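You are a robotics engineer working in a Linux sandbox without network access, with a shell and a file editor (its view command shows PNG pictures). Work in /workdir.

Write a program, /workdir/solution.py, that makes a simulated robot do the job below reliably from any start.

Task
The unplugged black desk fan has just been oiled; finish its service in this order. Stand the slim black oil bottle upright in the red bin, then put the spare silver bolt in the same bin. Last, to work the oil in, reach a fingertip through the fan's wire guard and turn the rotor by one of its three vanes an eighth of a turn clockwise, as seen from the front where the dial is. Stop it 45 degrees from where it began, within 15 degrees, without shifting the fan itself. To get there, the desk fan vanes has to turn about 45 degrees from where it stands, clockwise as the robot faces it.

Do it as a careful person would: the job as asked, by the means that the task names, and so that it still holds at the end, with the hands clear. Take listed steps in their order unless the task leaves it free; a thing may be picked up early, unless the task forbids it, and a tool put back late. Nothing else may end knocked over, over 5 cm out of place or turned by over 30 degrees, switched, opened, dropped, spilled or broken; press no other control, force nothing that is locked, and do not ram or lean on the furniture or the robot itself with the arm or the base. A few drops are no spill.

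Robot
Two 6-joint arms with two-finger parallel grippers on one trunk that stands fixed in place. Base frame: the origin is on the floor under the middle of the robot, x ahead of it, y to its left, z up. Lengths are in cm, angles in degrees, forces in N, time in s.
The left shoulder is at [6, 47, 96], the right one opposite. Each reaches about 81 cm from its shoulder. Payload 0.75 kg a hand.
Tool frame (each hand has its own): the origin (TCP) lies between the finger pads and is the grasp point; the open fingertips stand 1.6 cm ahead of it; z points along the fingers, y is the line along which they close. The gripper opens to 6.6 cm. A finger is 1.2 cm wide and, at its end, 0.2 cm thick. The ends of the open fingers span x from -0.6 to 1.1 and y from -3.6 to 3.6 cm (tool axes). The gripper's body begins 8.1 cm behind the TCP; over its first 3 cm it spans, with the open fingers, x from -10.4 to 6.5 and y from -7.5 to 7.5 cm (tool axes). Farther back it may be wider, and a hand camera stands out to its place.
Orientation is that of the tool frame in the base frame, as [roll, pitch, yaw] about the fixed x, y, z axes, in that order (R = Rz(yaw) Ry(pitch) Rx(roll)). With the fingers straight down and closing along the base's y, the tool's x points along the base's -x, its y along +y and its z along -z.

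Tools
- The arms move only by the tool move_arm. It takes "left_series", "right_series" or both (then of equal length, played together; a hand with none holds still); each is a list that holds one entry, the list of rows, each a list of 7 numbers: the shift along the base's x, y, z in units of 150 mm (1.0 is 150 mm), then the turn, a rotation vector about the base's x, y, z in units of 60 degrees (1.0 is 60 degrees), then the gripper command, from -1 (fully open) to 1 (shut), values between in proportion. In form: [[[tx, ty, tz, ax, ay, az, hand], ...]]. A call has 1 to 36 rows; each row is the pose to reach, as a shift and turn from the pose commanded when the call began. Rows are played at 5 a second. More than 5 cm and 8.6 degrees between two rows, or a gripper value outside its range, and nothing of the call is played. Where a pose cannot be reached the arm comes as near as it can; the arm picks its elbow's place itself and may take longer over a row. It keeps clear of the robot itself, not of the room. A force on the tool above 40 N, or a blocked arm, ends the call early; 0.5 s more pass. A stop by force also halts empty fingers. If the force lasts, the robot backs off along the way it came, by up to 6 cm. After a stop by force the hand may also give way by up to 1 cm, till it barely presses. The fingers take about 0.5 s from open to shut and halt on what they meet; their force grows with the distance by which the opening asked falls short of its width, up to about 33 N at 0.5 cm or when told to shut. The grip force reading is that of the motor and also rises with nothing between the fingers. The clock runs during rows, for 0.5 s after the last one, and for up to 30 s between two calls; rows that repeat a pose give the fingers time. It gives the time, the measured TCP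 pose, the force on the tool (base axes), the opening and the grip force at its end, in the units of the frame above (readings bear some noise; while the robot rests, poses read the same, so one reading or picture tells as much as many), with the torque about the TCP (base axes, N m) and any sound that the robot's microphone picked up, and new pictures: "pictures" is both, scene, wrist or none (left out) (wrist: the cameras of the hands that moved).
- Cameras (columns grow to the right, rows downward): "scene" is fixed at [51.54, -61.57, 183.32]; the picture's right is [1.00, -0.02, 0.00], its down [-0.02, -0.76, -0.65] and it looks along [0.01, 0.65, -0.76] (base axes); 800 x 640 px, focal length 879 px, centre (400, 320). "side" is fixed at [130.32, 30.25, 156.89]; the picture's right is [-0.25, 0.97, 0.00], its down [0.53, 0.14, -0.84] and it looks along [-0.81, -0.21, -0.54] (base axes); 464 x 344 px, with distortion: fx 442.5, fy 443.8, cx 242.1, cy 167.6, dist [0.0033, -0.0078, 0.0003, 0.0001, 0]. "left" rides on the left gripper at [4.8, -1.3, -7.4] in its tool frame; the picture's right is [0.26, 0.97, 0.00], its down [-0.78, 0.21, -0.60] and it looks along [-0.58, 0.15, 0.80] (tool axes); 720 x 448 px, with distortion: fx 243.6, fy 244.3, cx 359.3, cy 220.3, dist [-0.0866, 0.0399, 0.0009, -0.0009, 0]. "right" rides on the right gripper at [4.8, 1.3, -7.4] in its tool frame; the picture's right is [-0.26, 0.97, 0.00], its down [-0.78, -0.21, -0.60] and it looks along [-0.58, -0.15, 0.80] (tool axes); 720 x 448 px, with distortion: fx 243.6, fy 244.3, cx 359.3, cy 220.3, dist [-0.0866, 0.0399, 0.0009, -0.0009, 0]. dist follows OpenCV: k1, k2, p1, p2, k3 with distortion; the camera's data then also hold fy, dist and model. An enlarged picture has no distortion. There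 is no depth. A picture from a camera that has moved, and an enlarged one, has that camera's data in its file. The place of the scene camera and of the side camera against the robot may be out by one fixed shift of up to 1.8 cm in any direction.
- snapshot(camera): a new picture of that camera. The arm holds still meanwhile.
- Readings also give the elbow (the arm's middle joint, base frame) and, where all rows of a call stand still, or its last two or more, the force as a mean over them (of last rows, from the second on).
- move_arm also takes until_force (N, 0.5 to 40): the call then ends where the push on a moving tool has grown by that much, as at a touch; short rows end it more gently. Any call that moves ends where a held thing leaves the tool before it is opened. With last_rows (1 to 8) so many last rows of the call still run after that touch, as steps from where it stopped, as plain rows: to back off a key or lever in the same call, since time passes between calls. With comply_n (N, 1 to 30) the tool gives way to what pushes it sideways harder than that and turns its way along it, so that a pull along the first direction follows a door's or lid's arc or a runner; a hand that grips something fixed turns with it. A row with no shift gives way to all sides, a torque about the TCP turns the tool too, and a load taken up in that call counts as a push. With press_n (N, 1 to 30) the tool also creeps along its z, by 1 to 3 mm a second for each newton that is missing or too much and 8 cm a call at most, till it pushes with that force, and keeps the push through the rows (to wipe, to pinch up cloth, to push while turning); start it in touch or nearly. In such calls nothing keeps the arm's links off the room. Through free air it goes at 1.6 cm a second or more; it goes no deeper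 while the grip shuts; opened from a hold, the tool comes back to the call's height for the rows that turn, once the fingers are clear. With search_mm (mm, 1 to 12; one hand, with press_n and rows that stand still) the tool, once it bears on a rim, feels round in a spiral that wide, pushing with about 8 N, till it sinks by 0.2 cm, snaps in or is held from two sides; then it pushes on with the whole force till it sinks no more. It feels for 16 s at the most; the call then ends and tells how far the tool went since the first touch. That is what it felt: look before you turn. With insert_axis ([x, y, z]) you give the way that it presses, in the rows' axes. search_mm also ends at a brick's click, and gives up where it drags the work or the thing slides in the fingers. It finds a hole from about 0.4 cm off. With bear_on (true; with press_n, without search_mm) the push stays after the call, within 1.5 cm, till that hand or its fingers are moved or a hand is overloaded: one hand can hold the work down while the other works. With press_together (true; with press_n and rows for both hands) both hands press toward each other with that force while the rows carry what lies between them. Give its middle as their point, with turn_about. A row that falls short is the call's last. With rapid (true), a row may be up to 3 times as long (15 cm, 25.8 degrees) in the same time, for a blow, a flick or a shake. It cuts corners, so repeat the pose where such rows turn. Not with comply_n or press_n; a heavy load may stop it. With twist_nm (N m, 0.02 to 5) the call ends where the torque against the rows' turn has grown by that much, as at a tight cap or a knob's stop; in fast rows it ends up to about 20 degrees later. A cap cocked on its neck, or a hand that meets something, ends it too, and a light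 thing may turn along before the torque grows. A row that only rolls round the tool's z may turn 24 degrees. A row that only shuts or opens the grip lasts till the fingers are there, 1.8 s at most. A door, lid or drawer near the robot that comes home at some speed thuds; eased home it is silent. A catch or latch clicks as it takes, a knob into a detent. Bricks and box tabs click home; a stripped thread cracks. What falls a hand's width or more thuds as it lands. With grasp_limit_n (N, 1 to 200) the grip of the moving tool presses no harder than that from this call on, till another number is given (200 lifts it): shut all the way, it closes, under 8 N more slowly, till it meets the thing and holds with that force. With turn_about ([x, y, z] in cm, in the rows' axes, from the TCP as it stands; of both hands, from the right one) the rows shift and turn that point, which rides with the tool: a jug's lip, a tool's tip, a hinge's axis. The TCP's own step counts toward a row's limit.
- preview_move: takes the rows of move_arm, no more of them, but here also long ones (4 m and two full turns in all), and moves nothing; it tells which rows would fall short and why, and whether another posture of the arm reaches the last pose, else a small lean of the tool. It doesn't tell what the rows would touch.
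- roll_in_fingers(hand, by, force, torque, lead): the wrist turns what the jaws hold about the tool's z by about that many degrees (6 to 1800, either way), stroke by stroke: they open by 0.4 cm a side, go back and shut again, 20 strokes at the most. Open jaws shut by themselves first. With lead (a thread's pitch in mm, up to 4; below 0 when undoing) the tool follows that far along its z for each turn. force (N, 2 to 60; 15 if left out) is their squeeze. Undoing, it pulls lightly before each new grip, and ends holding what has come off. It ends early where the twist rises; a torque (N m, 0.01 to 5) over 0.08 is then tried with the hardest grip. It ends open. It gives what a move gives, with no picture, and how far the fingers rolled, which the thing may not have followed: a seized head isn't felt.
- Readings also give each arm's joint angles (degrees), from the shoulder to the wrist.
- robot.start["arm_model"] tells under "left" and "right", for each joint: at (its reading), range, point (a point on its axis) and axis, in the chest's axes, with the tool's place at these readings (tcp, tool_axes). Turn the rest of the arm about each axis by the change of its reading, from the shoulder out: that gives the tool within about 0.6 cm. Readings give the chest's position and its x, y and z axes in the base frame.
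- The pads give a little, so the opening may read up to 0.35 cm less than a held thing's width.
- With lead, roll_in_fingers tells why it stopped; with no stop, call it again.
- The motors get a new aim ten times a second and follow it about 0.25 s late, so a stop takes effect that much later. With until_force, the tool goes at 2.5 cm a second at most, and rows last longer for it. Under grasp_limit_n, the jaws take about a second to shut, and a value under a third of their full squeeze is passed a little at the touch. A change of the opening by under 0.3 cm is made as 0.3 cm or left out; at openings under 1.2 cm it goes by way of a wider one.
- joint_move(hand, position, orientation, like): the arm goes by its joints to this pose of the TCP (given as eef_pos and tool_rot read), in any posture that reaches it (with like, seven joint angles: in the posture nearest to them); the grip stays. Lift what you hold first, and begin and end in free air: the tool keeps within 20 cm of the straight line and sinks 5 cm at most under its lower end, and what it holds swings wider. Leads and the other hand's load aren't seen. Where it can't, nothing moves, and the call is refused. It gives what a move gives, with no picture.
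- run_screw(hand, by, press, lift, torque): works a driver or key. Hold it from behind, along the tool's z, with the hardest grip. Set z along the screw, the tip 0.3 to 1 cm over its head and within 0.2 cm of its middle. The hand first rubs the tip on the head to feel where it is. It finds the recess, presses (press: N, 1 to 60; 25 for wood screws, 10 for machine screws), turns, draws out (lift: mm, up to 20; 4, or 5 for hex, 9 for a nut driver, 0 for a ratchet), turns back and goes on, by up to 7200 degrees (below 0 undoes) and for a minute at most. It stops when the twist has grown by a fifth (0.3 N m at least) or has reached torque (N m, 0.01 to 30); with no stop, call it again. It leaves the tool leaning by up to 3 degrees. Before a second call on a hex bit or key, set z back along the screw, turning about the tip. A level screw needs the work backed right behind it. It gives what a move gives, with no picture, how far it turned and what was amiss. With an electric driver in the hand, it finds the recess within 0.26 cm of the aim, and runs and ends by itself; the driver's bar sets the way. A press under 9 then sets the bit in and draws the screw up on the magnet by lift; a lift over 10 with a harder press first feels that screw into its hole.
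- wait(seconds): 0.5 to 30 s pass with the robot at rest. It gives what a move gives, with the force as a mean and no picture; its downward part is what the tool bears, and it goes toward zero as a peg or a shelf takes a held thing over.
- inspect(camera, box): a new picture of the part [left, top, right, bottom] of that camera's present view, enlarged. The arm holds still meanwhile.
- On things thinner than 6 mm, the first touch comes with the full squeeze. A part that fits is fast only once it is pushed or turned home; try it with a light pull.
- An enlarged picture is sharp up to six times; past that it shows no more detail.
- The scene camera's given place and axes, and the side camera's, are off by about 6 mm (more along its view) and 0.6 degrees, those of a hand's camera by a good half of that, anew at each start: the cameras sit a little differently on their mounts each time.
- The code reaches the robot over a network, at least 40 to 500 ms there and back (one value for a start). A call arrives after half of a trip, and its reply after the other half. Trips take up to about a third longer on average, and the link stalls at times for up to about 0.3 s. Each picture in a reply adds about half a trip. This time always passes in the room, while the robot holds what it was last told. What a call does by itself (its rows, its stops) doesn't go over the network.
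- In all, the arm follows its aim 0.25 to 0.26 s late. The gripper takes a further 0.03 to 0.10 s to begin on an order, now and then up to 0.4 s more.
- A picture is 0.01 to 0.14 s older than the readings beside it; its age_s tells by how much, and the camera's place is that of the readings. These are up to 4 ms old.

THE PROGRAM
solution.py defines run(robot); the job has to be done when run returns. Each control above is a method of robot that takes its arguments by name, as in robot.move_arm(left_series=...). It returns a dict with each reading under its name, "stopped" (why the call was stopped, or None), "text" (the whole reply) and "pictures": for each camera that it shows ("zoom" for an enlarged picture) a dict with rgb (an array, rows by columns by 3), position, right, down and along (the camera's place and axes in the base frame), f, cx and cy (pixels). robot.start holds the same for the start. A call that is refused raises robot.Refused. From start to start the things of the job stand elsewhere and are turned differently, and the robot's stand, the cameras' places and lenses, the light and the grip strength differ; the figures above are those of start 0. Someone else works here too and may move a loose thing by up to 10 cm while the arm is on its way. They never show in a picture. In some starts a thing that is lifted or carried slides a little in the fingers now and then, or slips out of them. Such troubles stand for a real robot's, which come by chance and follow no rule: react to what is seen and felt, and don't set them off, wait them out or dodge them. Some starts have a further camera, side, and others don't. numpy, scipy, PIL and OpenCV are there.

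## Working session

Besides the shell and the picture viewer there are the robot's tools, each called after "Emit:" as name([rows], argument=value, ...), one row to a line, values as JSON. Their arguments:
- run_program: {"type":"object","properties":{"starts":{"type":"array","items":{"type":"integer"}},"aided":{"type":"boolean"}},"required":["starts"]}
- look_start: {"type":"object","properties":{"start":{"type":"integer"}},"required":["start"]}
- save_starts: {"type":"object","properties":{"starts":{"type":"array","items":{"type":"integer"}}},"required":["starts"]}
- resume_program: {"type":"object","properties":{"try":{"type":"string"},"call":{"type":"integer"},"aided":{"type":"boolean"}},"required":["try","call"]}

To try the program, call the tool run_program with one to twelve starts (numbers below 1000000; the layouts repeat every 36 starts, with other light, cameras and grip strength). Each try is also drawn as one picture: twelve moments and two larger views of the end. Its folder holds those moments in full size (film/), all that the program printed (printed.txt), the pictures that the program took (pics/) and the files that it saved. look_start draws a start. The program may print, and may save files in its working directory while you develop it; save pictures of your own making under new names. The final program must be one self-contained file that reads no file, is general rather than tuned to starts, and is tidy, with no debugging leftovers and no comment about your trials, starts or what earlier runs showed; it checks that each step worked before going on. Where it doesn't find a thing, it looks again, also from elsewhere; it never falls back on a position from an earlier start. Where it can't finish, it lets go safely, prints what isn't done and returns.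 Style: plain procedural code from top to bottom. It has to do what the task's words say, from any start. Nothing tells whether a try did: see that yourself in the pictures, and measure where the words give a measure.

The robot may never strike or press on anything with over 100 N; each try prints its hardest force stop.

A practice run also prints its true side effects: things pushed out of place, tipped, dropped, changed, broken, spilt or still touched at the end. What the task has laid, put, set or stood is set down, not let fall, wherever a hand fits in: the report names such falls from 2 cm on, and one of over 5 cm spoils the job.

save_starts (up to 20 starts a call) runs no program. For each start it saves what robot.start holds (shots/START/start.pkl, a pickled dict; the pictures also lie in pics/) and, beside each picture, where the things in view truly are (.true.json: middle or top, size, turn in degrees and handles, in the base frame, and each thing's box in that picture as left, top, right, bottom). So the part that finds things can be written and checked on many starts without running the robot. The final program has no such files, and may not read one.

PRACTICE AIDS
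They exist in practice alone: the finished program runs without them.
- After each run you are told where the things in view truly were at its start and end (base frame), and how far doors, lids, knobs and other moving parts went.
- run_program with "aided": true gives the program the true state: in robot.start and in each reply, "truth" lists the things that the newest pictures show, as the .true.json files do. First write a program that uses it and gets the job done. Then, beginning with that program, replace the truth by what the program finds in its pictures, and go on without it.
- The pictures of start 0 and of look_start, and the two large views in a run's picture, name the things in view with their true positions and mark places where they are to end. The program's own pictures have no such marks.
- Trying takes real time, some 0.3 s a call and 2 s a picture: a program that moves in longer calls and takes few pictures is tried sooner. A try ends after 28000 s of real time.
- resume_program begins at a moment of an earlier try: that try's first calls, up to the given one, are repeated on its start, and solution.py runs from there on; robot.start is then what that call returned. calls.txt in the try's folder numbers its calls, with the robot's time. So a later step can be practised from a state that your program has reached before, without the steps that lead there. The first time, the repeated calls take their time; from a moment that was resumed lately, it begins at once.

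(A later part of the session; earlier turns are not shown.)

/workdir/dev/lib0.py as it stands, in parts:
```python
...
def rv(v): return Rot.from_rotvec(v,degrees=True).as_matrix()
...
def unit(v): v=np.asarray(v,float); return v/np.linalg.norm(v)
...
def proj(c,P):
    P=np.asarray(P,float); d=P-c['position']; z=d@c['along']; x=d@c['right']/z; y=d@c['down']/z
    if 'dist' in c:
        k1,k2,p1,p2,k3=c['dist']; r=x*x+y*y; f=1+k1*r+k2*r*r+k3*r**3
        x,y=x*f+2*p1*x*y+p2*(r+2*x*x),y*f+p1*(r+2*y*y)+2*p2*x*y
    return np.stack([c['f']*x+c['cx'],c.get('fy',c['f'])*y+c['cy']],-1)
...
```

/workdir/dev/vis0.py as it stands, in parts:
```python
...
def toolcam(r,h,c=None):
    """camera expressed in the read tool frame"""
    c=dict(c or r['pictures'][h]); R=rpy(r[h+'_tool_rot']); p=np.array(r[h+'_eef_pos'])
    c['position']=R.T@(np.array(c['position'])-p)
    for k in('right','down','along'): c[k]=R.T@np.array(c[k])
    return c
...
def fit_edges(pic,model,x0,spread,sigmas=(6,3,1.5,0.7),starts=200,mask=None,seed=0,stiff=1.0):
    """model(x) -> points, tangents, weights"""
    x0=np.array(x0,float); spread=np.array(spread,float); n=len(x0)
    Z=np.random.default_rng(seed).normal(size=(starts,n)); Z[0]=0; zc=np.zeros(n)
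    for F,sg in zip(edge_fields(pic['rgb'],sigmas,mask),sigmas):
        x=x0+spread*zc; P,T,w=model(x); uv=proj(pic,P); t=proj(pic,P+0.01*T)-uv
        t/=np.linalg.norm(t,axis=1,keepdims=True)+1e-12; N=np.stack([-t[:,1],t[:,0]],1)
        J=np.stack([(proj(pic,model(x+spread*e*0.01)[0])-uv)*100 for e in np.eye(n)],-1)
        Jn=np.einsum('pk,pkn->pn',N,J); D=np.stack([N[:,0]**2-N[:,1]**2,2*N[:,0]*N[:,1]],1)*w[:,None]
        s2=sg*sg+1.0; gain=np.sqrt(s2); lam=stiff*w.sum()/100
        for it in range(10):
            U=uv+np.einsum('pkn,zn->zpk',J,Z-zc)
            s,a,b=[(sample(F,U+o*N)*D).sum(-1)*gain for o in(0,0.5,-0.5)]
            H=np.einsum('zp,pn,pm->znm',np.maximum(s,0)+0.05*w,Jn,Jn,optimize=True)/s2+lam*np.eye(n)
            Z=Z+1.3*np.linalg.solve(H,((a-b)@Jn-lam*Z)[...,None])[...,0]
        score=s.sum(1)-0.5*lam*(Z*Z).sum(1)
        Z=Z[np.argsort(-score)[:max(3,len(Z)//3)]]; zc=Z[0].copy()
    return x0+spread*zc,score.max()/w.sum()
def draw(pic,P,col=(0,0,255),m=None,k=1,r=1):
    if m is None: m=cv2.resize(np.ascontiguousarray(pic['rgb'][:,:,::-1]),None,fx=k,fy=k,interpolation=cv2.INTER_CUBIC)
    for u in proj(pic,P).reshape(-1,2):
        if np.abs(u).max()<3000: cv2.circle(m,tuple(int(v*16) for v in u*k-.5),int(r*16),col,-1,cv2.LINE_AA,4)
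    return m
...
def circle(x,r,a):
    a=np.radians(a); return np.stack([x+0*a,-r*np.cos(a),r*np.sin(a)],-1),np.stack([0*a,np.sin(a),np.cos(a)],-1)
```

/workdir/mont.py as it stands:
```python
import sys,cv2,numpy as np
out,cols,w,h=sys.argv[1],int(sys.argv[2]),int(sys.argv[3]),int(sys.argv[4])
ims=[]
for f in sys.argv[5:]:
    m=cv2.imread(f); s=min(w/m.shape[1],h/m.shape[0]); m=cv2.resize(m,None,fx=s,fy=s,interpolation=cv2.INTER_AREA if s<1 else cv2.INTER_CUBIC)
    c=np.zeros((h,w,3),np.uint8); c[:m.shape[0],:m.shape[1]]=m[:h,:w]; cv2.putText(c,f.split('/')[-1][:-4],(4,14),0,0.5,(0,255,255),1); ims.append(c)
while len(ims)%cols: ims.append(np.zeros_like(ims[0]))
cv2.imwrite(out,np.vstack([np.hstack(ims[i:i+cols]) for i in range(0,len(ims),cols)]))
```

View /workdir/v/m.png

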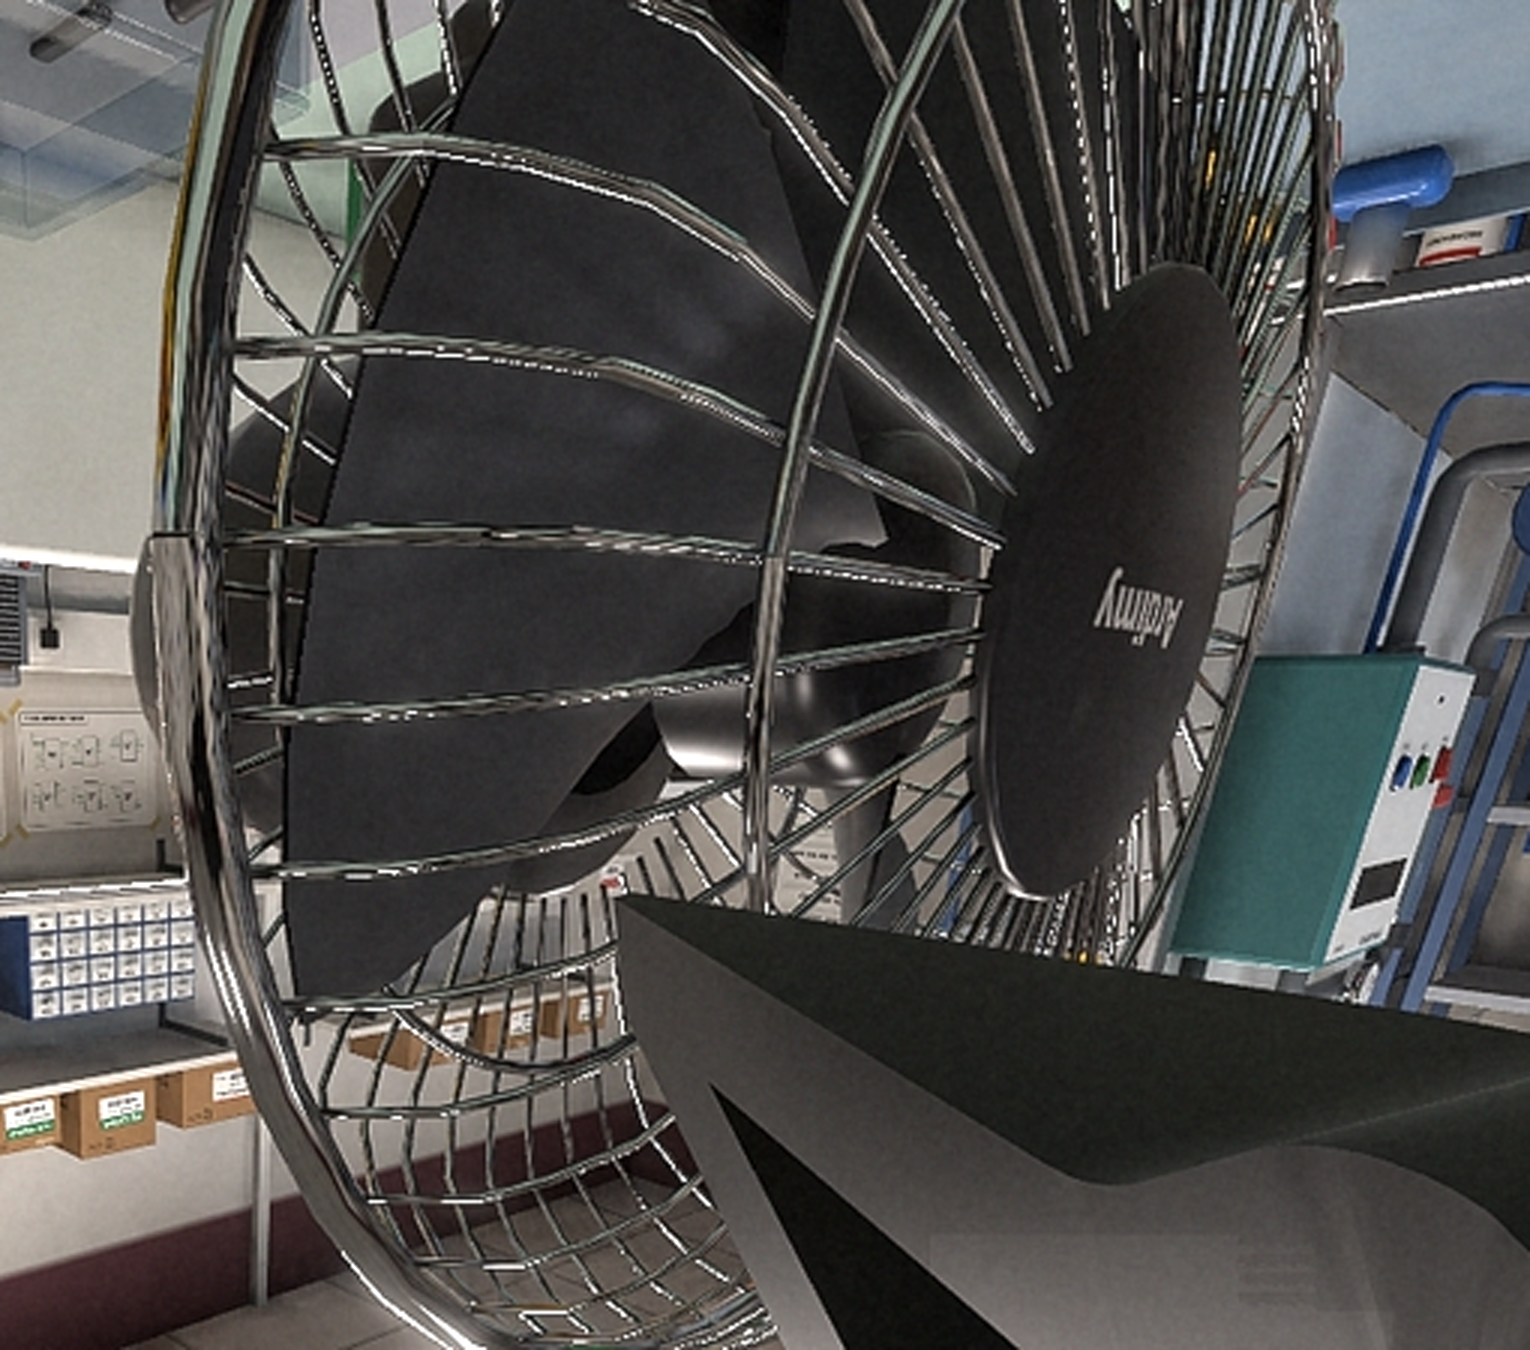

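```bash
cd /workdir/dev && cat > fan1.py <<'EOF'
from vis0 import *
import json
# shape: badge x,r ; ring x,r ; rim x,r ; wire x at r=4,8.6,10,11,12 ; wire r at x=-1.3,-0.2 ; phase
SH=np.array([-4.8,3.9,-4.1,8.6,0.6,13.2,-4.5,-4.0,-3.7,-3.2,-2.3,12.6,13.0,0.0])
def fanmodel(sh):
    a=np.arange(0,360,3.0); parts=[]
    for k,(x,r) in enumerate((sh[0:2],sh[2:4],sh[4:6])):
        P,T=circle(x,r,a); N=P*[0,1,1]/r*(0,0.15,1)[k]+[(-1,-1,-0.6)[k],0,0]
        parts.append((P,T,N,np.full(len(a),(1.5,2.0,1.0)[k])))
    prof=np.array([[sh[6],4.2],[sh[7],8.6],[sh[8],10],[sh[9],11],[sh[10],12],[-1.3,sh[11]],[-0.2,sh[12]]])
    a=np.arange(0,360,9.0)+sh[13]
    for i,n in enumerate((4,1,1,1,1,1)):
        d=unit(prof[i+1]-prof[i])
        for s in (np.arange(n)+.5)/n:
            x,r=prof[i]+s*(prof[i+1]-prof[i]); P,_=circle(x,r,a); er=P*[0,1,1]/r
            parts.append((P,er*d[1]+[d[0],0,0],er*d[0]-[d[1],0,0],np.full(len(a),1.0)))
    P,T,N,w=[np.concatenate(v) for v in zip(*parts)]
    return P,T,N/np.linalg.norm(N,axis=1,keepdims=True),w
def fingermask(pic,ct,w):
    H,W=pic['rgb'].shape[:2]; m=np.ones((H,W),np.uint8)
    for sg in(-1,1):
        pts=np.array([[x,sg*(w/2+y),z] for x,y,z in[(1,-.4,2.3),(-1,-.4,2.3),(1,.6,2.3),(-3,.2,-5.5),(2,3.2,-3.5),(3.5,3.5,-4.5),(3.5,0.5,-5.5),(2,3.2,-5.5),(-3,3,-5.5),(-3,4,-6)]])
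        u=proj({k:v for k,v in ct.items()},pts); cv2.fillConvexPoly(m,cv2.convexHull(np.clip(u,-4000,4000).astype(np.int32)),0)
    return m>0
def views():
    V=[]
    L=pickle.load(open('/workdir/runs/012_start12/log.pkl','rb'))
    for k in range(6):
        r=L[f'cz{k}']; c=r['pictures']['zoom']; V.append((f'cz{k}',c,np.array([69.3,-20,111.5]),fingermask(c,toolcam(L[f'c{k}'],'right',c),6.56),True))
    for k in('s0','s1'): V.append((k,L[k]['pictures']['zoom'],np.array([69.3,-20,111.5]),None,False))
    L=pickle.load(open('/workdir/runs/003_start1/log.pkl','rb'))
    hub=[t for t in json.load(open('/workdir/shots/1/pics/000_scene.true.json'))['things'] if 'vanes' in t['name']][0]['centre']
    for k in(7,9,11,13):
        c=L[k]['pictures']['zoom']; V.append((f'f{k}',c,np.array(hub),fingermask(c,toolcam(L[k-1],'right',c),6.56),True))
    V.append(('s3',L[3]['pictures']['zoom'],np.array(hub),None,False))
    return V
def place(x,c,hub,P,T):
    R=rv(x[:3]); o=np.array(c['position'])
    return (P+hub-o)@R.T+o+x[3:6],T@R.T
def visible(c,hub,M):
    P,T,N,w=M; v=c['position']-(P+hub); v/=np.linalg.norm(v,axis=1,keepdims=True)
    return w*np.clip(((N*v).sum(1)+0.05)/0.3,0,1)
if __name__=='__main__':
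    V=views(); M=fanmodel(SH); X=[]; ims=[]
    for n,c,hub,mask,hand in V:
        w=visible(c,hub,M); k=w>0
        x,s=fit_edges(c,lambda x:(*place(x,c,hub,M[0][k],M[1][k]),w[k]),np.zeros(6),[3,3,3,1,1,1] if hand else [.6,.6,.6,.7,.7,.7],sigmas=(10,5,3,2),starts=300,mask=mask)
        print(n,x.round(2),round(s,3)); X.append(x)
        m=draw(c,place(x,c,hub,M[0][k],M[1][k])[0],r=1.3)
        if mask is not None: m[~mask]//=2
        cv2.imwrite(f'../v/f_{n}.png',m)
    pickle.dump(X,open('fanX.pkl','wb'))
EOF
time python3 fan1.py && cd .. && python3 mont.py v/m.png 3 660 420 v/f_*.png
```

```text
cz0 [ 2.25 -0.9  -1.5   0.98 -0.21  0.75] 0.782
cz1 [ 3.03 -0.05 -1.09  1.21  0.08  0.22] 0.564
cz2 [ 0.63  0.4  -1.47  1.38 -0.49  1.46] 0.57
cz3 [ 2.79  0.27 -1.66  1.7  -0.25  0.69] 0.621
cz4 [ 0.63 -0.1  -2.93  1.36 -1.13  0.99] 0.817
cz5 [ 3.93 -1.   -2.06  0.98  0.06  0.09] 0.844
s0 [-0.28 -0.47 -0.31 -0.12  0.15 -0.91] 1.068
s1 [-0.21  0.05 -0.18 -0.71  0.14 -0.05] 0.724
f7 [-2.72 -1.2   0.91 -4.39  1.43 -1.15] 0.064
f9 [ 2.61 -0.7   0.88  0.36  1.18 -0.16] 0.85
f11 [ 0.96 -1.3   1.4   0.73 -0.31 -0.22] 0.896
f13 [-1.75  0.22  3.08  0.07 -0.37  0.16] 0.918
s3 [ 0.67 -0.23  0.17  0.14  1.25 -1.43] 1.007
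real	0m8.826s
user	0m14.044s
sys	0m0.386s
```

View /workdir/v/m.png

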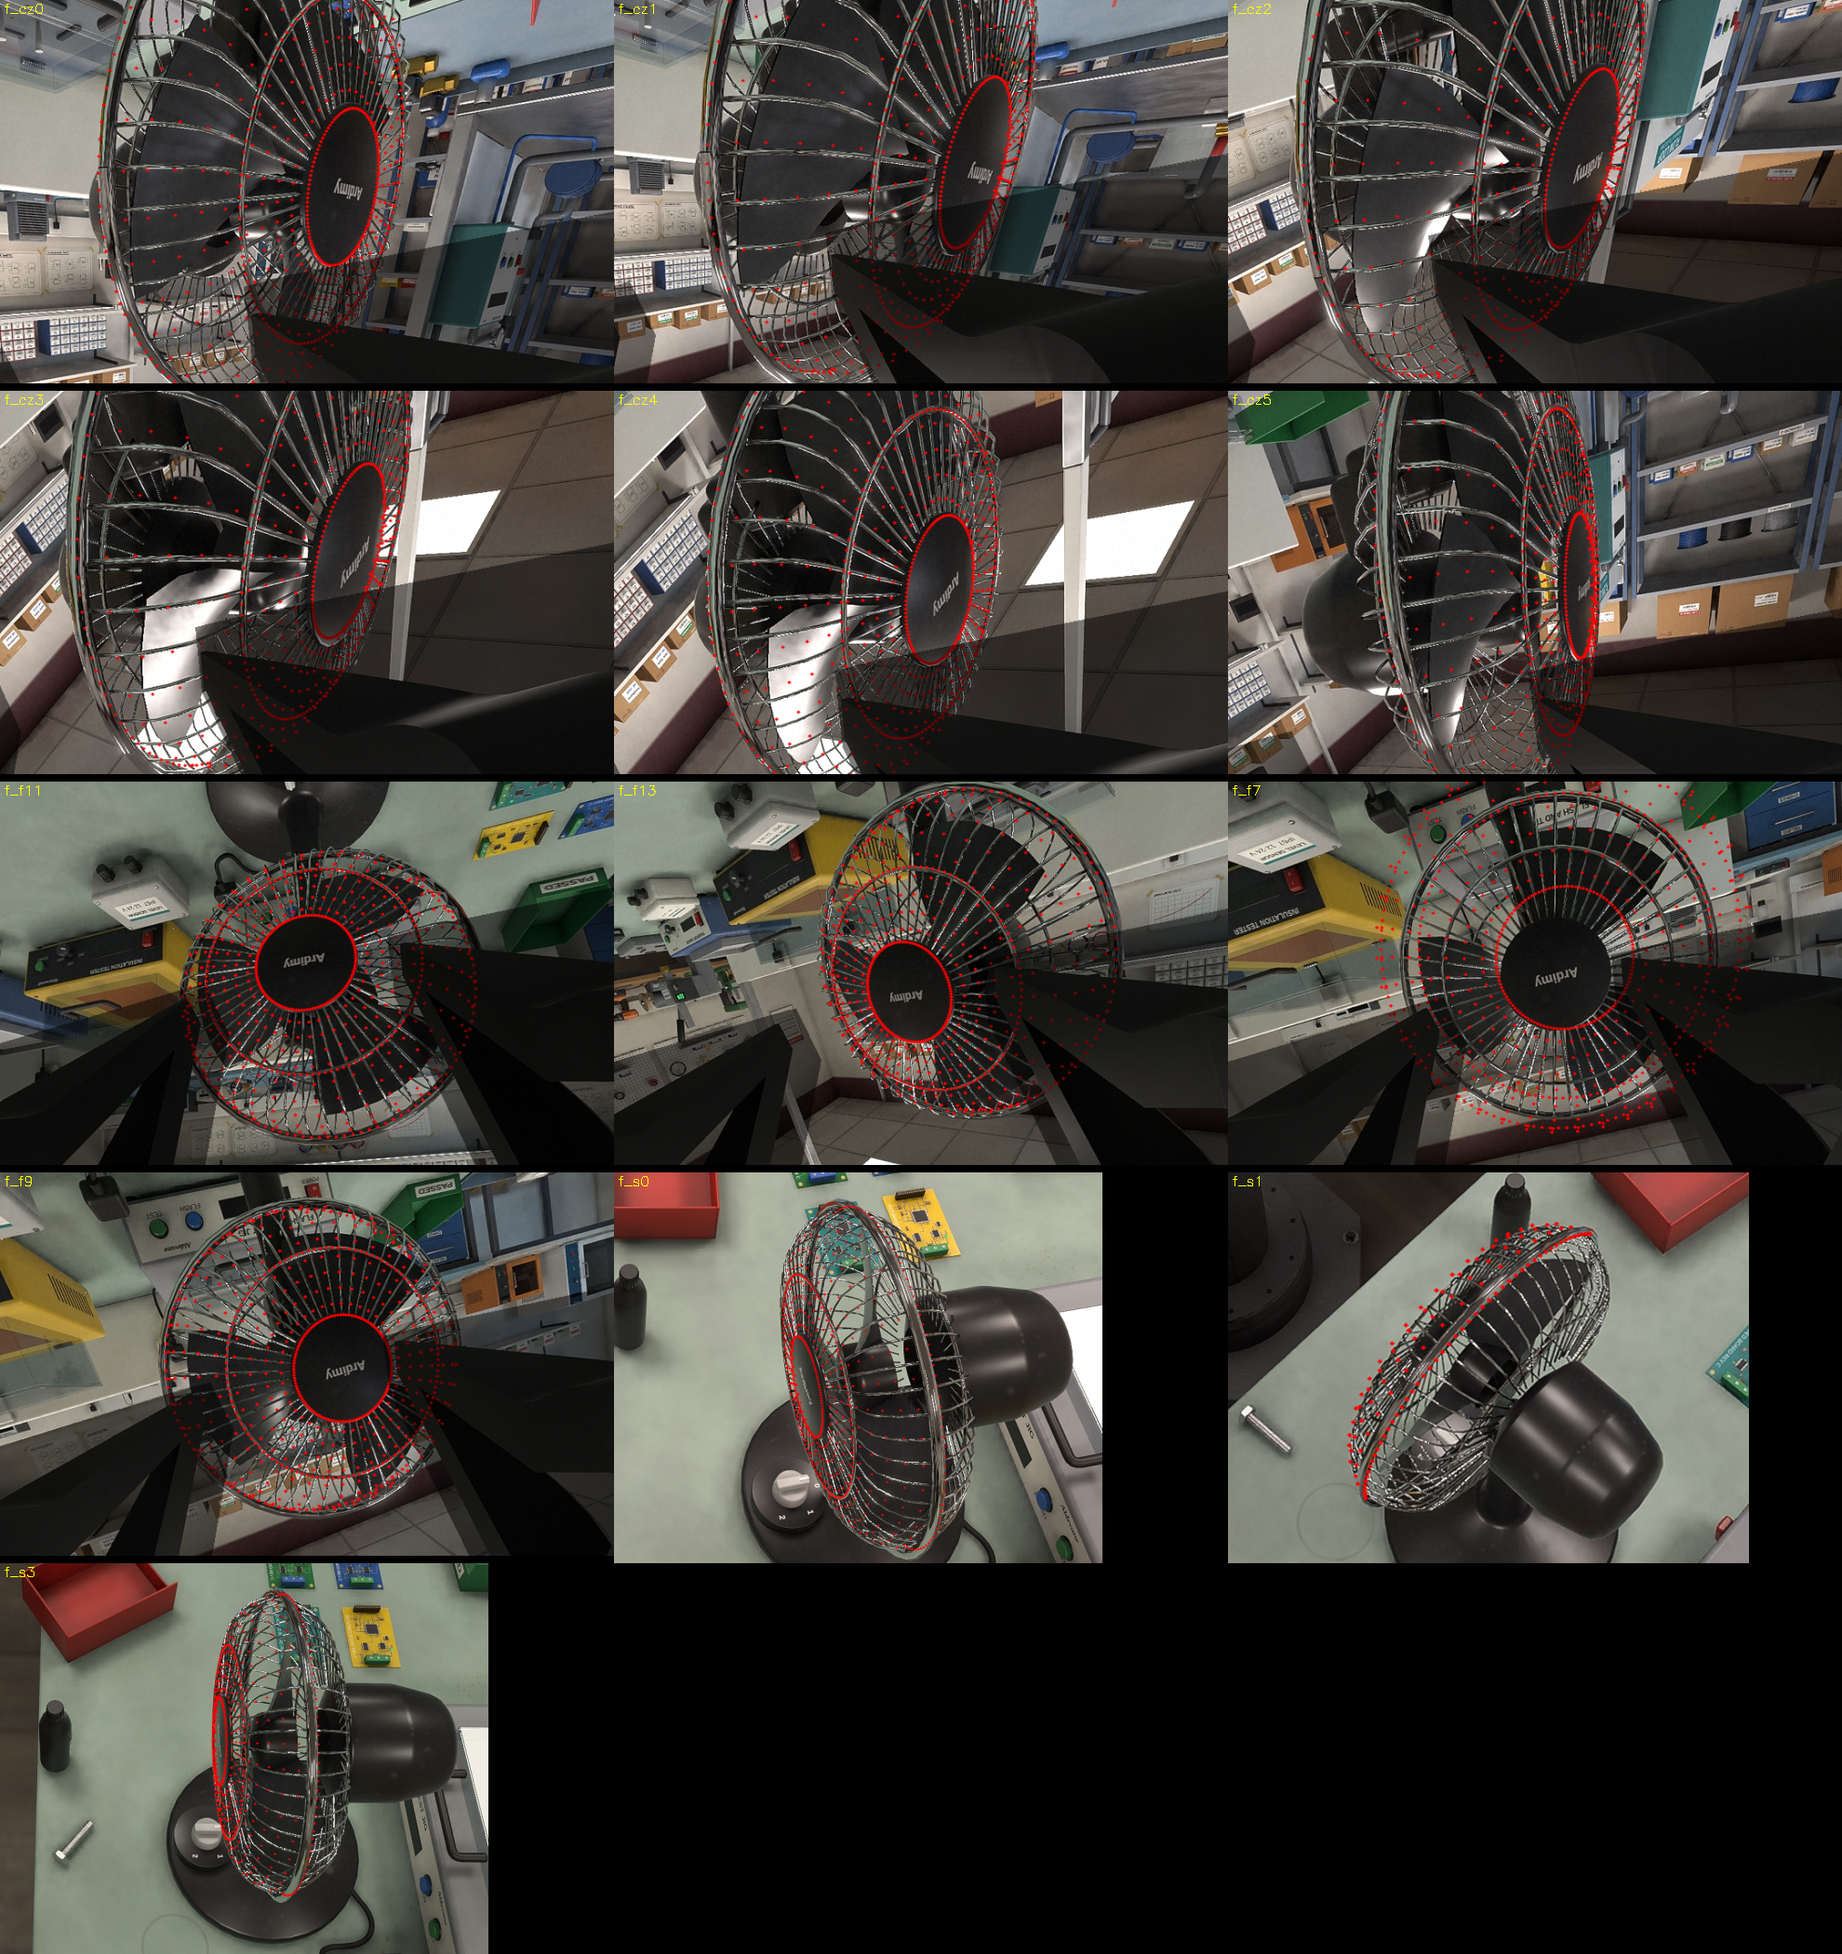

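```bash
cd /workdir/dev && cat >> vis0.py <<'EOF'

BINS=12
def edge_maps(rgb,mask=None):
    img=cv2.GaussianBlur(np.sqrt(rgb.astype(np.float32)+4),(0,0),0.7)
    gx=cv2.Sobel(img,-1,1,0)/8; gy=cv2.Sobel(img,-1,0,1)/8
    xx,yy,xy=(gx*gx).mean(2),(gy*gy).mean(2),(gx*gy).mean(2)
    e=xx+yy+1e-9
    strength=e/(cv2.GaussianBlur(e,(0,0),2.5)+4*np.percentile(e,20)+0.002)
    if mask is not None: strength=strength*mask
    return [(strength*(0.5+0.5*((xx-yy)*np.cos(a)+2*xy*np.sin(a))/e)**6).astype(np.float32) for a in np.arange(BINS)*2*np.pi/BINS]
def edge_field(maps,s):
    F=np.array([cv2.GaussianBlur(m,(0,0),s)-0.6*cv2.blur(m,(int(3*s+4)*2+1,)*2) for m in maps])*np.hypot(s,1)
    F[:,[0,-1]]=0
    return F
def look(F,uv,N):
    H=F.shape[1]; b=np.round(np.arctan2(N[:,1],N[:,0])*BINS/np.pi)%BINS
    u=(uv[...,0]-0.5).astype(np.float32); v=(np.clip(uv[...,1]-0.5,0,H-1)+b*H).astype(np.float32)
    return cv2.remap(F.reshape(BINS*H,-1),np.atleast_2d(u),np.atleast_2d(v),cv2.INTER_LINEAR)
def linearise(pic,model,x,spread):
    P,T,w=model(x); uv=proj(pic,P); t=proj(pic,P+0.01*T)-uv
    t/=np.linalg.norm(t,axis=1,keepdims=True)+1e-12; N=np.stack([-t[:,1],t[:,0]],1)
    J=np.stack([(proj(pic,model(x+spread*e*0.01)[0])-uv)*100 for e in np.eye(len(x))],-1)
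    return uv,N,J,w
def fit_edges(pic,model,x0,spread,sigmas=(6,3,1.5,0.7),starts=200,mask=None,seed=0,stiff=1.0):
    x0=np.array(x0,float); spread=np.array(spread,float); n=len(x0)
    Z=np.random.default_rng(seed).normal(size=(starts,n)); Z[0]=0; zc=np.zeros(n)
    maps=edge_maps(pic['rgb'],mask)
    for sg in sigmas:
        F=edge_field(maps,sg); uv,N,J,w=linearise(pic,model,x0+spread*zc,spread)
        Jn=np.einsum('pk,pkn->pn',N,J); JJ=(Jn[:,:,None]*Jn[:,None]).reshape(len(w),-1); lam=stiff*w.sum()/300
        for it in range(10):
            U=uv+((Z-zc)@J.reshape(-1,n).T).reshape(len(Z),-1,2)
            s,a,b=[look(F,U+o*N,N)*w for o in(0,0.5,-0.5)]
            H=((np.maximum(s,0)+0.03*w)@JJ).reshape(-1,n,n)/(sg*sg+1)+lam*np.eye(n)
            Z=Z+np.linalg.solve(H,((a-b)@Jn-lam*Z)[...,None])[...,0]
        score=s.sum(1)-0.5*lam*(Z*Z).sum(1)
        Z=Z[np.argsort(-score)[:max(3,len(Z)//3)]]; zc=Z[0].copy()
    return x0+spread*zc,score.max()/w.sum()
def bundle(items,sh,ssh,sigmas,iters=12):
    """items: list of [pic,mask,model(sh,x)->P,T,w, x, spread]; shared shape parameters sh"""
    sh=np.array(sh,float); sh0=sh.copy(); ns=len(sh); maps=[edge_maps(it[0]['rgb'],it[1]) for it in items]
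    for sg in sigmas:
        Fs=[edge_field(m,sg).astype(np.float32) for m in maps]
        for k in range(iters):
            n=ns+sum(len(it[3]) for it in items); H=np.eye(n)*1.0; g=np.zeros(n); g[:ns]=-(sh-sh0)/ssh; o=ns; tot=[]
            for it,F in zip(items,Fs):
                m=len(it[3]); idx=np.r_[:ns,o:o+m]
                uv,N,J,w=linearise(it[0],lambda y:it[2](y[:ns],y[ns:]),np.r_[sh,it[3]],np.r_[ssh,it[4]])
                Jn=np.einsum('pk,pkn->pn',N,J); s,a,b=[look(F,uv+d*N,N)[0]*w for d in(0,.5,-.5)]
                H[np.ix_(idx,idx)]+=(Jn.T*(np.maximum(s,0)+0.03*w))@Jn/(sg*sg+1); g[idx]+=(a-b)@Jn; g[o:o+m]-=it[3]/it[4]; o+=m; tot.append(s.sum()/w.sum())
            d=np.linalg.solve(H,g); sh+=d[:ns]*ssh; o=ns
            for it in items: m=len(it[3]); it[3]=it[3]+d[o:o+m]*it[4]; o+=m
        print(sg,np.round(sh,2),np.round(tot,2))
    return sh
EOF
cat > fan2.py <<'EOF'
from fan1 import *
np.set_printoptions(linewidth=200,suppress=True)
V=[v for v in views() if v[0]!='s1']; sh=SH
for rnd in range(3):
    M=fanmodel(sh); items=[]
    for n,c,hub,mask,hand in V:
        w=visible(c,hub,M); k=w>0; sp=np.array([3,3,3,1,1,1] if hand else [.6,.6,.6,.7,.7,.7])
        x,s=fit_edges(c,lambda x:(*place(x,c,hub,M[0][k],M[1][k]),w[k]),np.zeros(6),sp,sigmas=(10,5,3,2),starts=300,mask=mask)
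        print(n,x.round(2),round(s,3))
        def mod(sh,x,c=c,hub=hub,k=k,w=w):
            M=fanmodel(sh); return (*place(x,c,hub,M[0][k],M[1][k]),w[k])
        items.append([c,mask,mod,x,sp])
    sh=bundle(items,sh,np.array([.3,.3,.3,.3,.3,.3,.3,.3,.3,.3,.3,.3,.3,2]),(4,3,2),8)
for v,it in zip(V,items):
    print(v[0],it[3].round(2))
    cv2.imwrite(f'../v/f_{v[0]}.png',draw(it[0],it[2](sh,it[3])[0],r=1.3))
pickle.dump((sh,[it[3] for it in items]),open('fanX.pkl','wb'))
EOF
time python3 fan2.py && cd .. && python3 mont.py v/m.png 2 900 563 v/f_cz0.png v/f_cz1.png v/f_cz3.png v/f_cz5.png v/f_f7.png v/f_s0.png
```

```text
cz0 [ 5.06 -1.12 -1.54  0.91 -0.38 -0.64] 0.484
cz1 [ 2.9  -0.05 -1.09  1.2   0.08  0.24] 0.319
cz2 [ 0.65  0.32 -1.5   1.37 -0.49  1.44] 0.336
cz3 [ 3.52 -0.07 -1.57  1.8  -0.08  0.43] 0.373
cz4 [ 6.15 -0.64 -2.42  2.06  0.9  -1.12] 0.497
cz5 [ 5.23 -1.71 -0.39  2.54  2.49 -0.64] 0.447
s0 [-0.44  0.56  0.03  1.36 -0.07  0.19] 0.566
f7 [-0.19 -0.51  3.33  0.28  0.16 -0.07] 0.638
f9 [ 2.01 -1.48  1.15  0.34  1.   -0.43] 0.538
f11 [ 0.72 -1.75  1.62  0.47 -0.32 -0.34] 0.582
f13 [-1.72  0.25  3.3  -0.07 -0.4   0.17] 0.583
s3 [ 0.71  0.31  0.32  1.14  1.61 -2.35] 0.519
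4 [-4.69  3.99 -4.07  8.5   0.03 13.43 -4.55 -4.01 -3.39 -2.65 -1.73 12.11 12.65 -0.35] [0.73 0.51 0.52 0.56 0.79 0.84 0.98 0.93 0.84 0.82 0.85 0.99]
3 [-4.72  4.01 -4.09  8.56 -0.05 13.57 -4.6  -4.11 -3.31 -2.57 -1.55 11.91 12.47 -0.29] [0.63 0.45 0.45 0.49 0.64 0.69 0.84 0.84 0.75 0.73 0.75 0.85]
2 [-4.72  4.02 -4.08  8.61 -0.07 13.6  -4.57 -4.1  -3.34 -2.48 -1.53 11.87 12.49 -0.25] [0.52 0.36 0.37 0.4  0.5  0.52 0.67 0.7  0.6  0.62 0.63 0.66]
cz0 [ 4.01 -1.42 -0.82  1.53  0.05 -0.4 ] 0.522
cz1 [ 2.21 -0.78 -0.77  1.34  0.22  0.49] 0.367
cz2 [-1.39 -1.13 -1.88  1.35 -0.39  2.1 ] 0.372
cz3 [ 2.9  -0.89 -2.51  1.55 -0.2   0.55] 0.402
cz4 [ 3.89 -0.07 -2.88  1.62  0.31 -0.01] 0.525
cz5 [ 7.73 -1.66 -1.32  1.63  1.45 -1.83] 0.503
s0 [-0.5   0.54  0.21  1.29 -0.16  0.57] 0.67
f7 [-0.28 -0.76  3.24  0.48  0.22 -0.18] 0.698
f9 [ 2.47 -1.43  2.62  0.78  0.53 -0.48] 0.596
f11 [ 1.2  -0.86  1.24  1.07 -0.34 -0.17] 0.63
f13 [-1.77 -0.78  2.12  0.6  -0.15 -0.23] 0.639
s3 [ 0.51  0.38  0.82  1.23  0.9  -0.31] 0.655
4 [-4.67  4.01 -4.05  8.54 -0.06 13.5  -4.6  -4.03 -2.94 -2.55 -1.13 11.68 12.47 -0.39] [0.77 0.55 0.57 0.6  0.81 0.85 0.97 0.93 0.84 0.83 0.87 0.99]
3 [-4.63  4.02 -4.    8.57 -0.02 13.55 -4.57 -3.99 -2.93 -2.55 -1.1  11.71 12.47 -0.33] [0.66 0.47 0.49 0.52 0.69 0.71 0.82 0.83 0.74 0.74 0.77 0.83]
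2 [-4.62  4.04 -3.97  8.62 -0.05 13.62 -4.53 -3.97 -2.92 -2.52 -1.09 11.75 12.39 -0.38] [0.54 0.38 0.4  0.43 0.54 0.56 0.66 0.7  0.6  0.64 0.64 0.66]
cz0 [ 4.02 -1.45 -0.9   1.38  0.06 -0.41] 0.521
cz1 [ 2.12 -0.6  -0.85  1.21  0.23  0.55] 0.359
cz2 [-1.46 -1.09 -2.05  1.15 -0.43  2.11] 0.365
cz3 [ 2.88 -0.74 -2.68  1.32 -0.27  0.52] 0.405
cz4 [ 4.14 -0.18 -3.06  1.42  0.33 -0.18] 0.527
cz5 [ 7.98 -1.36 -1.34  1.43  1.26 -1.89] 0.52
s0 [-0.46  0.41  0.1   0.94 -0.19  0.55] 0.649
f7 [-0.52 -0.76  3.16  0.44  0.25 -0.18] 0.704
f9 [ 2.3  -1.64  2.54  0.7   0.56 -0.54] 0.601
f11 [ 1.49 -0.85  1.23  1.02 -0.4  -0.18] 0.635
f13 [-1.85 -0.76  2.23  0.51 -0.23 -0.23] 0.646
s3 [0.45 0.36 0.81 1.02 0.84 0.08] 0.642
4 [-4.53  4.03 -3.91  8.56  0.06 13.53 -4.47 -3.9  -2.7  -2.47 -0.86 11.61 12.4  -0.37] [0.75 0.53 0.54 0.58 0.8  0.83 0.95 0.94 0.85 0.84 0.88 0.97]
3 [-4.5   4.02 -3.88  8.57  0.08 13.55 -4.44 -3.88 -2.72 -2.45 -0.85 11.62 12.41 -0.33] [0.65 0.45 0.47 0.5  0.68 0.68 0.81 0.84 0.75 0.75 0.77 0.81]
2 [-4.49  4.03 -3.85  8.62  0.05 13.61 -4.4  -3.85 -2.75 -2.42 -0.86 11.73 12.26 -0.37] [0.53 0.36 0.38 0.41 0.53 0.55 0.65 0.71 0.61 0.64 0.65 0.64]
cz0 [ 4.11 -1.46 -0.88  1.26  0.04 -0.45]
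cz1 [ 2.17 -0.61 -0.88  1.06  0.19  0.54]
cz2 [-1.58 -1.02 -2.09  0.99 -0.47  2.15]
cz3 [ 2.92 -0.72 -2.72  1.16 -0.29  0.48]
cz4 [ 3.85 -0.23 -3.04  1.32  0.27 -0.07]
cz5 [ 8.05 -1.43 -1.36  1.29  1.23 -1.94]
s0 [-0.44  0.45  0.16  0.86 -0.29  0.68]
f7 [-0.54 -0.83  3.22  0.3   0.21 -0.21]
f9 [ 2.44 -1.57  2.73  0.62  0.49 -0.53]
f11 [ 2.25 -0.84  1.22  0.9  -0.56 -0.13]
f13 [-1.9  -0.74  2.26  0.37 -0.24 -0.24]
s3 [0.37 0.42 0.81 0.96 0.89 0.23]
real	0m45.902s
user	0m56.255s
sys	0m2.697s
```

View /workdir/v/m.png

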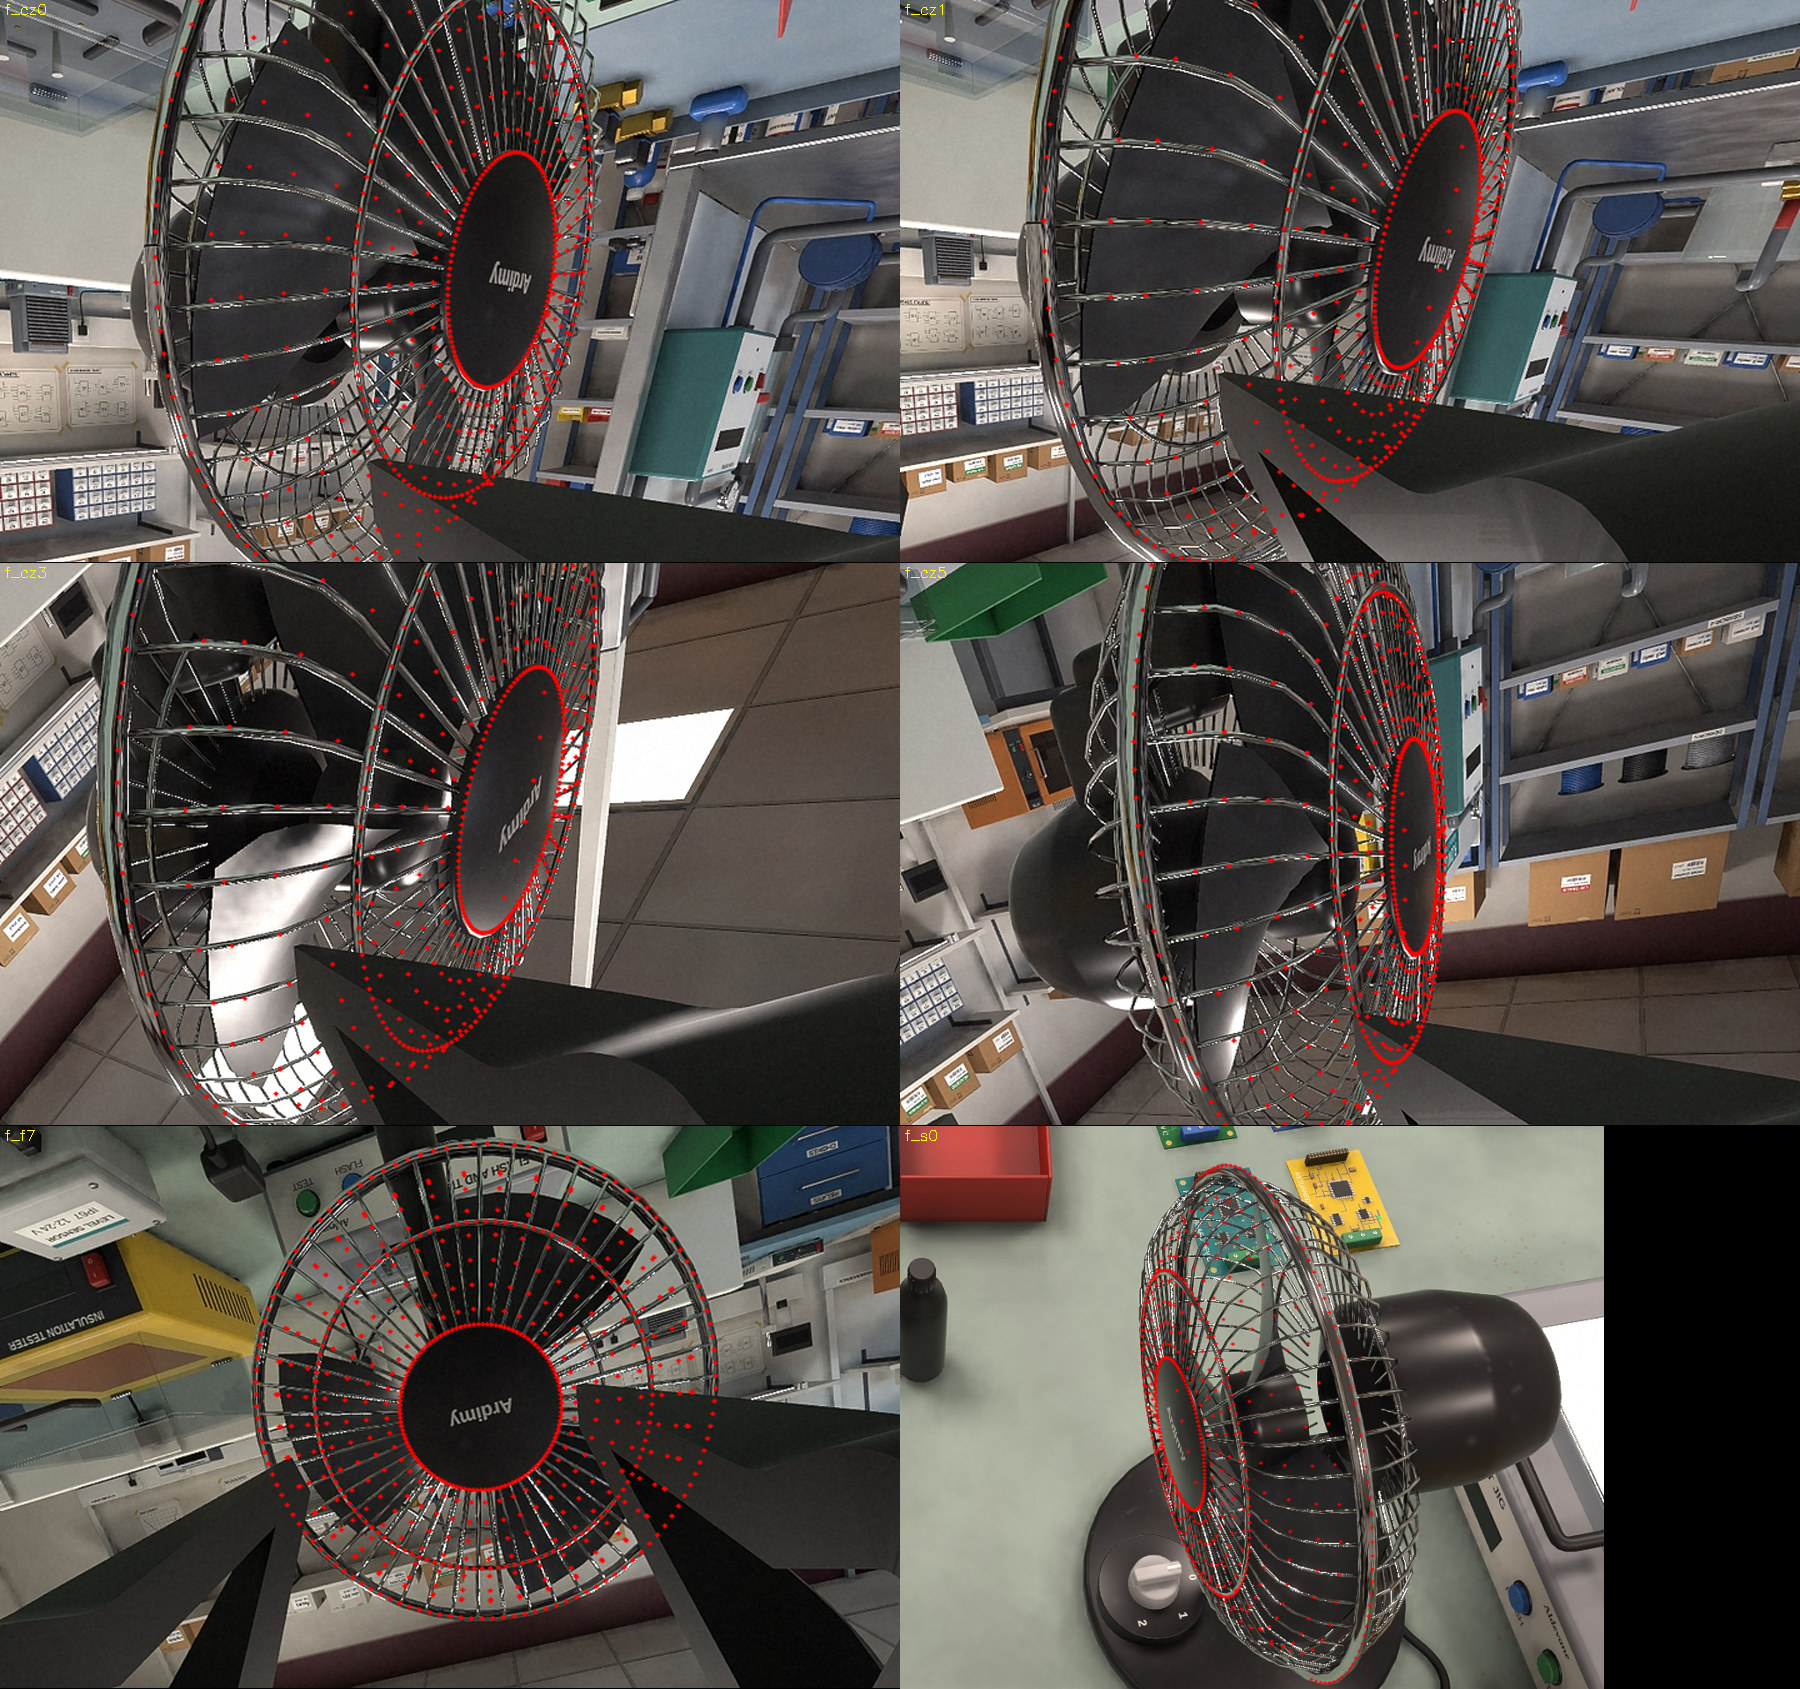

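```bash
cd /workdir/dev && cat > t3.py <<'EOF'
from fan1 import *
V=[v for v in views() if v[0]!='s1']; sh,X=pickle.load(open('fanX.pkl','rb'))
for (n,c,hub,mask,hand),x in zip(V,X):
    if n[0]!='f': continue
    a=np.arange(0,360,.25); prof=0
    maps=edge_maps(c['rgb'],mask); F=edge_field(maps,1.5)
    for r in np.arange(6,8.2,.25):
        P,T=circle(-4.4+(r-4.2)*.125,r,a); P,T=place(x,c,hub,P,P*[0,1,1]); uv=proj(c,P); t=proj(c,P+.001*T)-uv
        prof=prof+look(F,uv,np.stack([-t[:,1],t[:,0]],1))[0]
    f=np.fft.rfft(prof); k=20+np.argsort(-np.abs(f[20:80]))[:3]; print(n,k,np.abs(f[k]).round(),-np.degrees(np.angle(f[k[0]]))/k[0],x[0])
EOF
python3 t3.py
```

```text
f7 [48 49 51] [4468. 1178. 1054.] 1.9085919303947805 -0.5416112372098522
f9 [48 45 49] [3998. 1490. 1236.] -2.6124095007109234 2.443771862205312
f11 [48 49 45] [4849. 1243. 1216.] -3.571450750097355 2.254663464870572
f13 [48 47 45] [4195. 1084.  952.] 0.20574871795925978 -1.904630029384118
```

```bash
cd /workdir/dev && sed -i 's/a=np.arange(0,360,9.0)+sh\[13\]/a=np.arange(0,360,7.5)+sh[13]/; s/^SH=.*/SH=np.array([-4.7,4.0,-4.05,8.55,0.0,13.5,-4.5,-4.0,-3.7,-3.2,-2.3,12.6,13.1,0.0])/' fan1.py && time python3 fan2.py | tail -28 && cd .. && python3 mont.py v/m.png 2 900 563 v/f_cz0.png v/f_cz1.png v/f_cz3.png v/f_cz5.png v/f_f7.png v/f_s0.png
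```

```text
2 [-4.4   3.97 -3.77  8.51  0.26 13.56 -4.18 -3.69 -3.52 -3.1  -2.26 12.61 12.87  0.11] [0.65 0.4  0.43 0.45 0.66 0.59 0.79 0.95 0.82 0.85 0.81 0.79]
cz0 [ 2.27 -1.35 -1.41  0.54 -0.41  0.54] 0.642
cz1 [ 2.53 -1.05 -1.66  0.29 -0.55  0.44] 0.394
cz2 [ 2.17 -0.34 -2.59  0.33 -0.9   0.58] 0.424
cz3 [ 1.79  0.12 -3.2   0.41 -1.17  0.5 ] 0.438
cz4 [ 1.38 -0.46 -3.67  0.52 -1.03  0.34] 0.647
cz5 [ 2.84 -1.15 -1.87  0.54 -0.69  0.47] 0.588
s0 [-0.14  0.63  0.35  1.08 -0.86  0.73] 0.783
f7 [-2.21 -0.76  3.21 -0.08  0.16 -0.15] 0.943
f9 [-2.22 -2.05  2.54  0.2   0.27 -0.05] 0.815
f11 [-1.44 -1.3   1.76  0.22  0.04 -0.34] 0.846
f13 [-1.91 -0.2   2.02  0.1  -0.04 -0.02] 0.811
s3 [ 0.56  0.77  0.86  1.49  0.84 -0.43] 0.769
4 [-4.32  4.   -3.73  8.51  0.32 13.49 -4.14 -3.58 -3.44 -3.01 -2.14 12.64 12.87  0.1 ] [0.83 0.56 0.58 0.6  0.89 0.86 1.1  1.08 0.96 0.93 0.96 1.12]
3 [-4.32  3.99 -3.72  8.51  0.35 13.53 -4.1  -3.61 -3.43 -3.02 -2.13 12.62 12.87  0.1 ] [0.76 0.48 0.51 0.53 0.79 0.74 0.96 1.05 0.92 0.91 0.9  0.97]
2 [-4.31  3.97 -3.69  8.51  0.35 13.57 -4.09 -3.6  -3.43 -3.02 -2.17 12.57 12.89  0.13] [0.65 0.4  0.43 0.45 0.66 0.59 0.79 0.95 0.82 0.85 0.81 0.8 ]
cz0 [ 2.32 -1.36 -1.42  0.46 -0.4   0.51]
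cz1 [ 2.55 -0.96 -1.64  0.22 -0.54  0.45]
cz2 [ 2.14 -0.29 -2.58  0.24 -0.89  0.6 ]
cz3 [ 1.79  0.12 -3.18  0.34 -1.15  0.51]
cz4 [ 1.38 -0.47 -3.65  0.46 -1.01  0.35]
cz5 [ 2.83 -1.14 -1.86  0.46 -0.66  0.48]
s0 [-0.11  0.65  0.39  1.04 -0.89  0.69]
f7 [-2.19 -0.79  3.25 -0.16  0.14 -0.17]
f9 [-2.22 -2.02  2.62  0.14  0.25 -0.04]
f11 [-1.42 -1.15  1.71  0.23  0.04 -0.31]
f13 [-1.91 -0.19  2.05  0.02 -0.07 -0.01]
s3 [ 0.57  0.84  0.91  1.54  0.86 -0.5 ]
real	0m45.184s
user	0m54.820s
sys	0m3.679s
```

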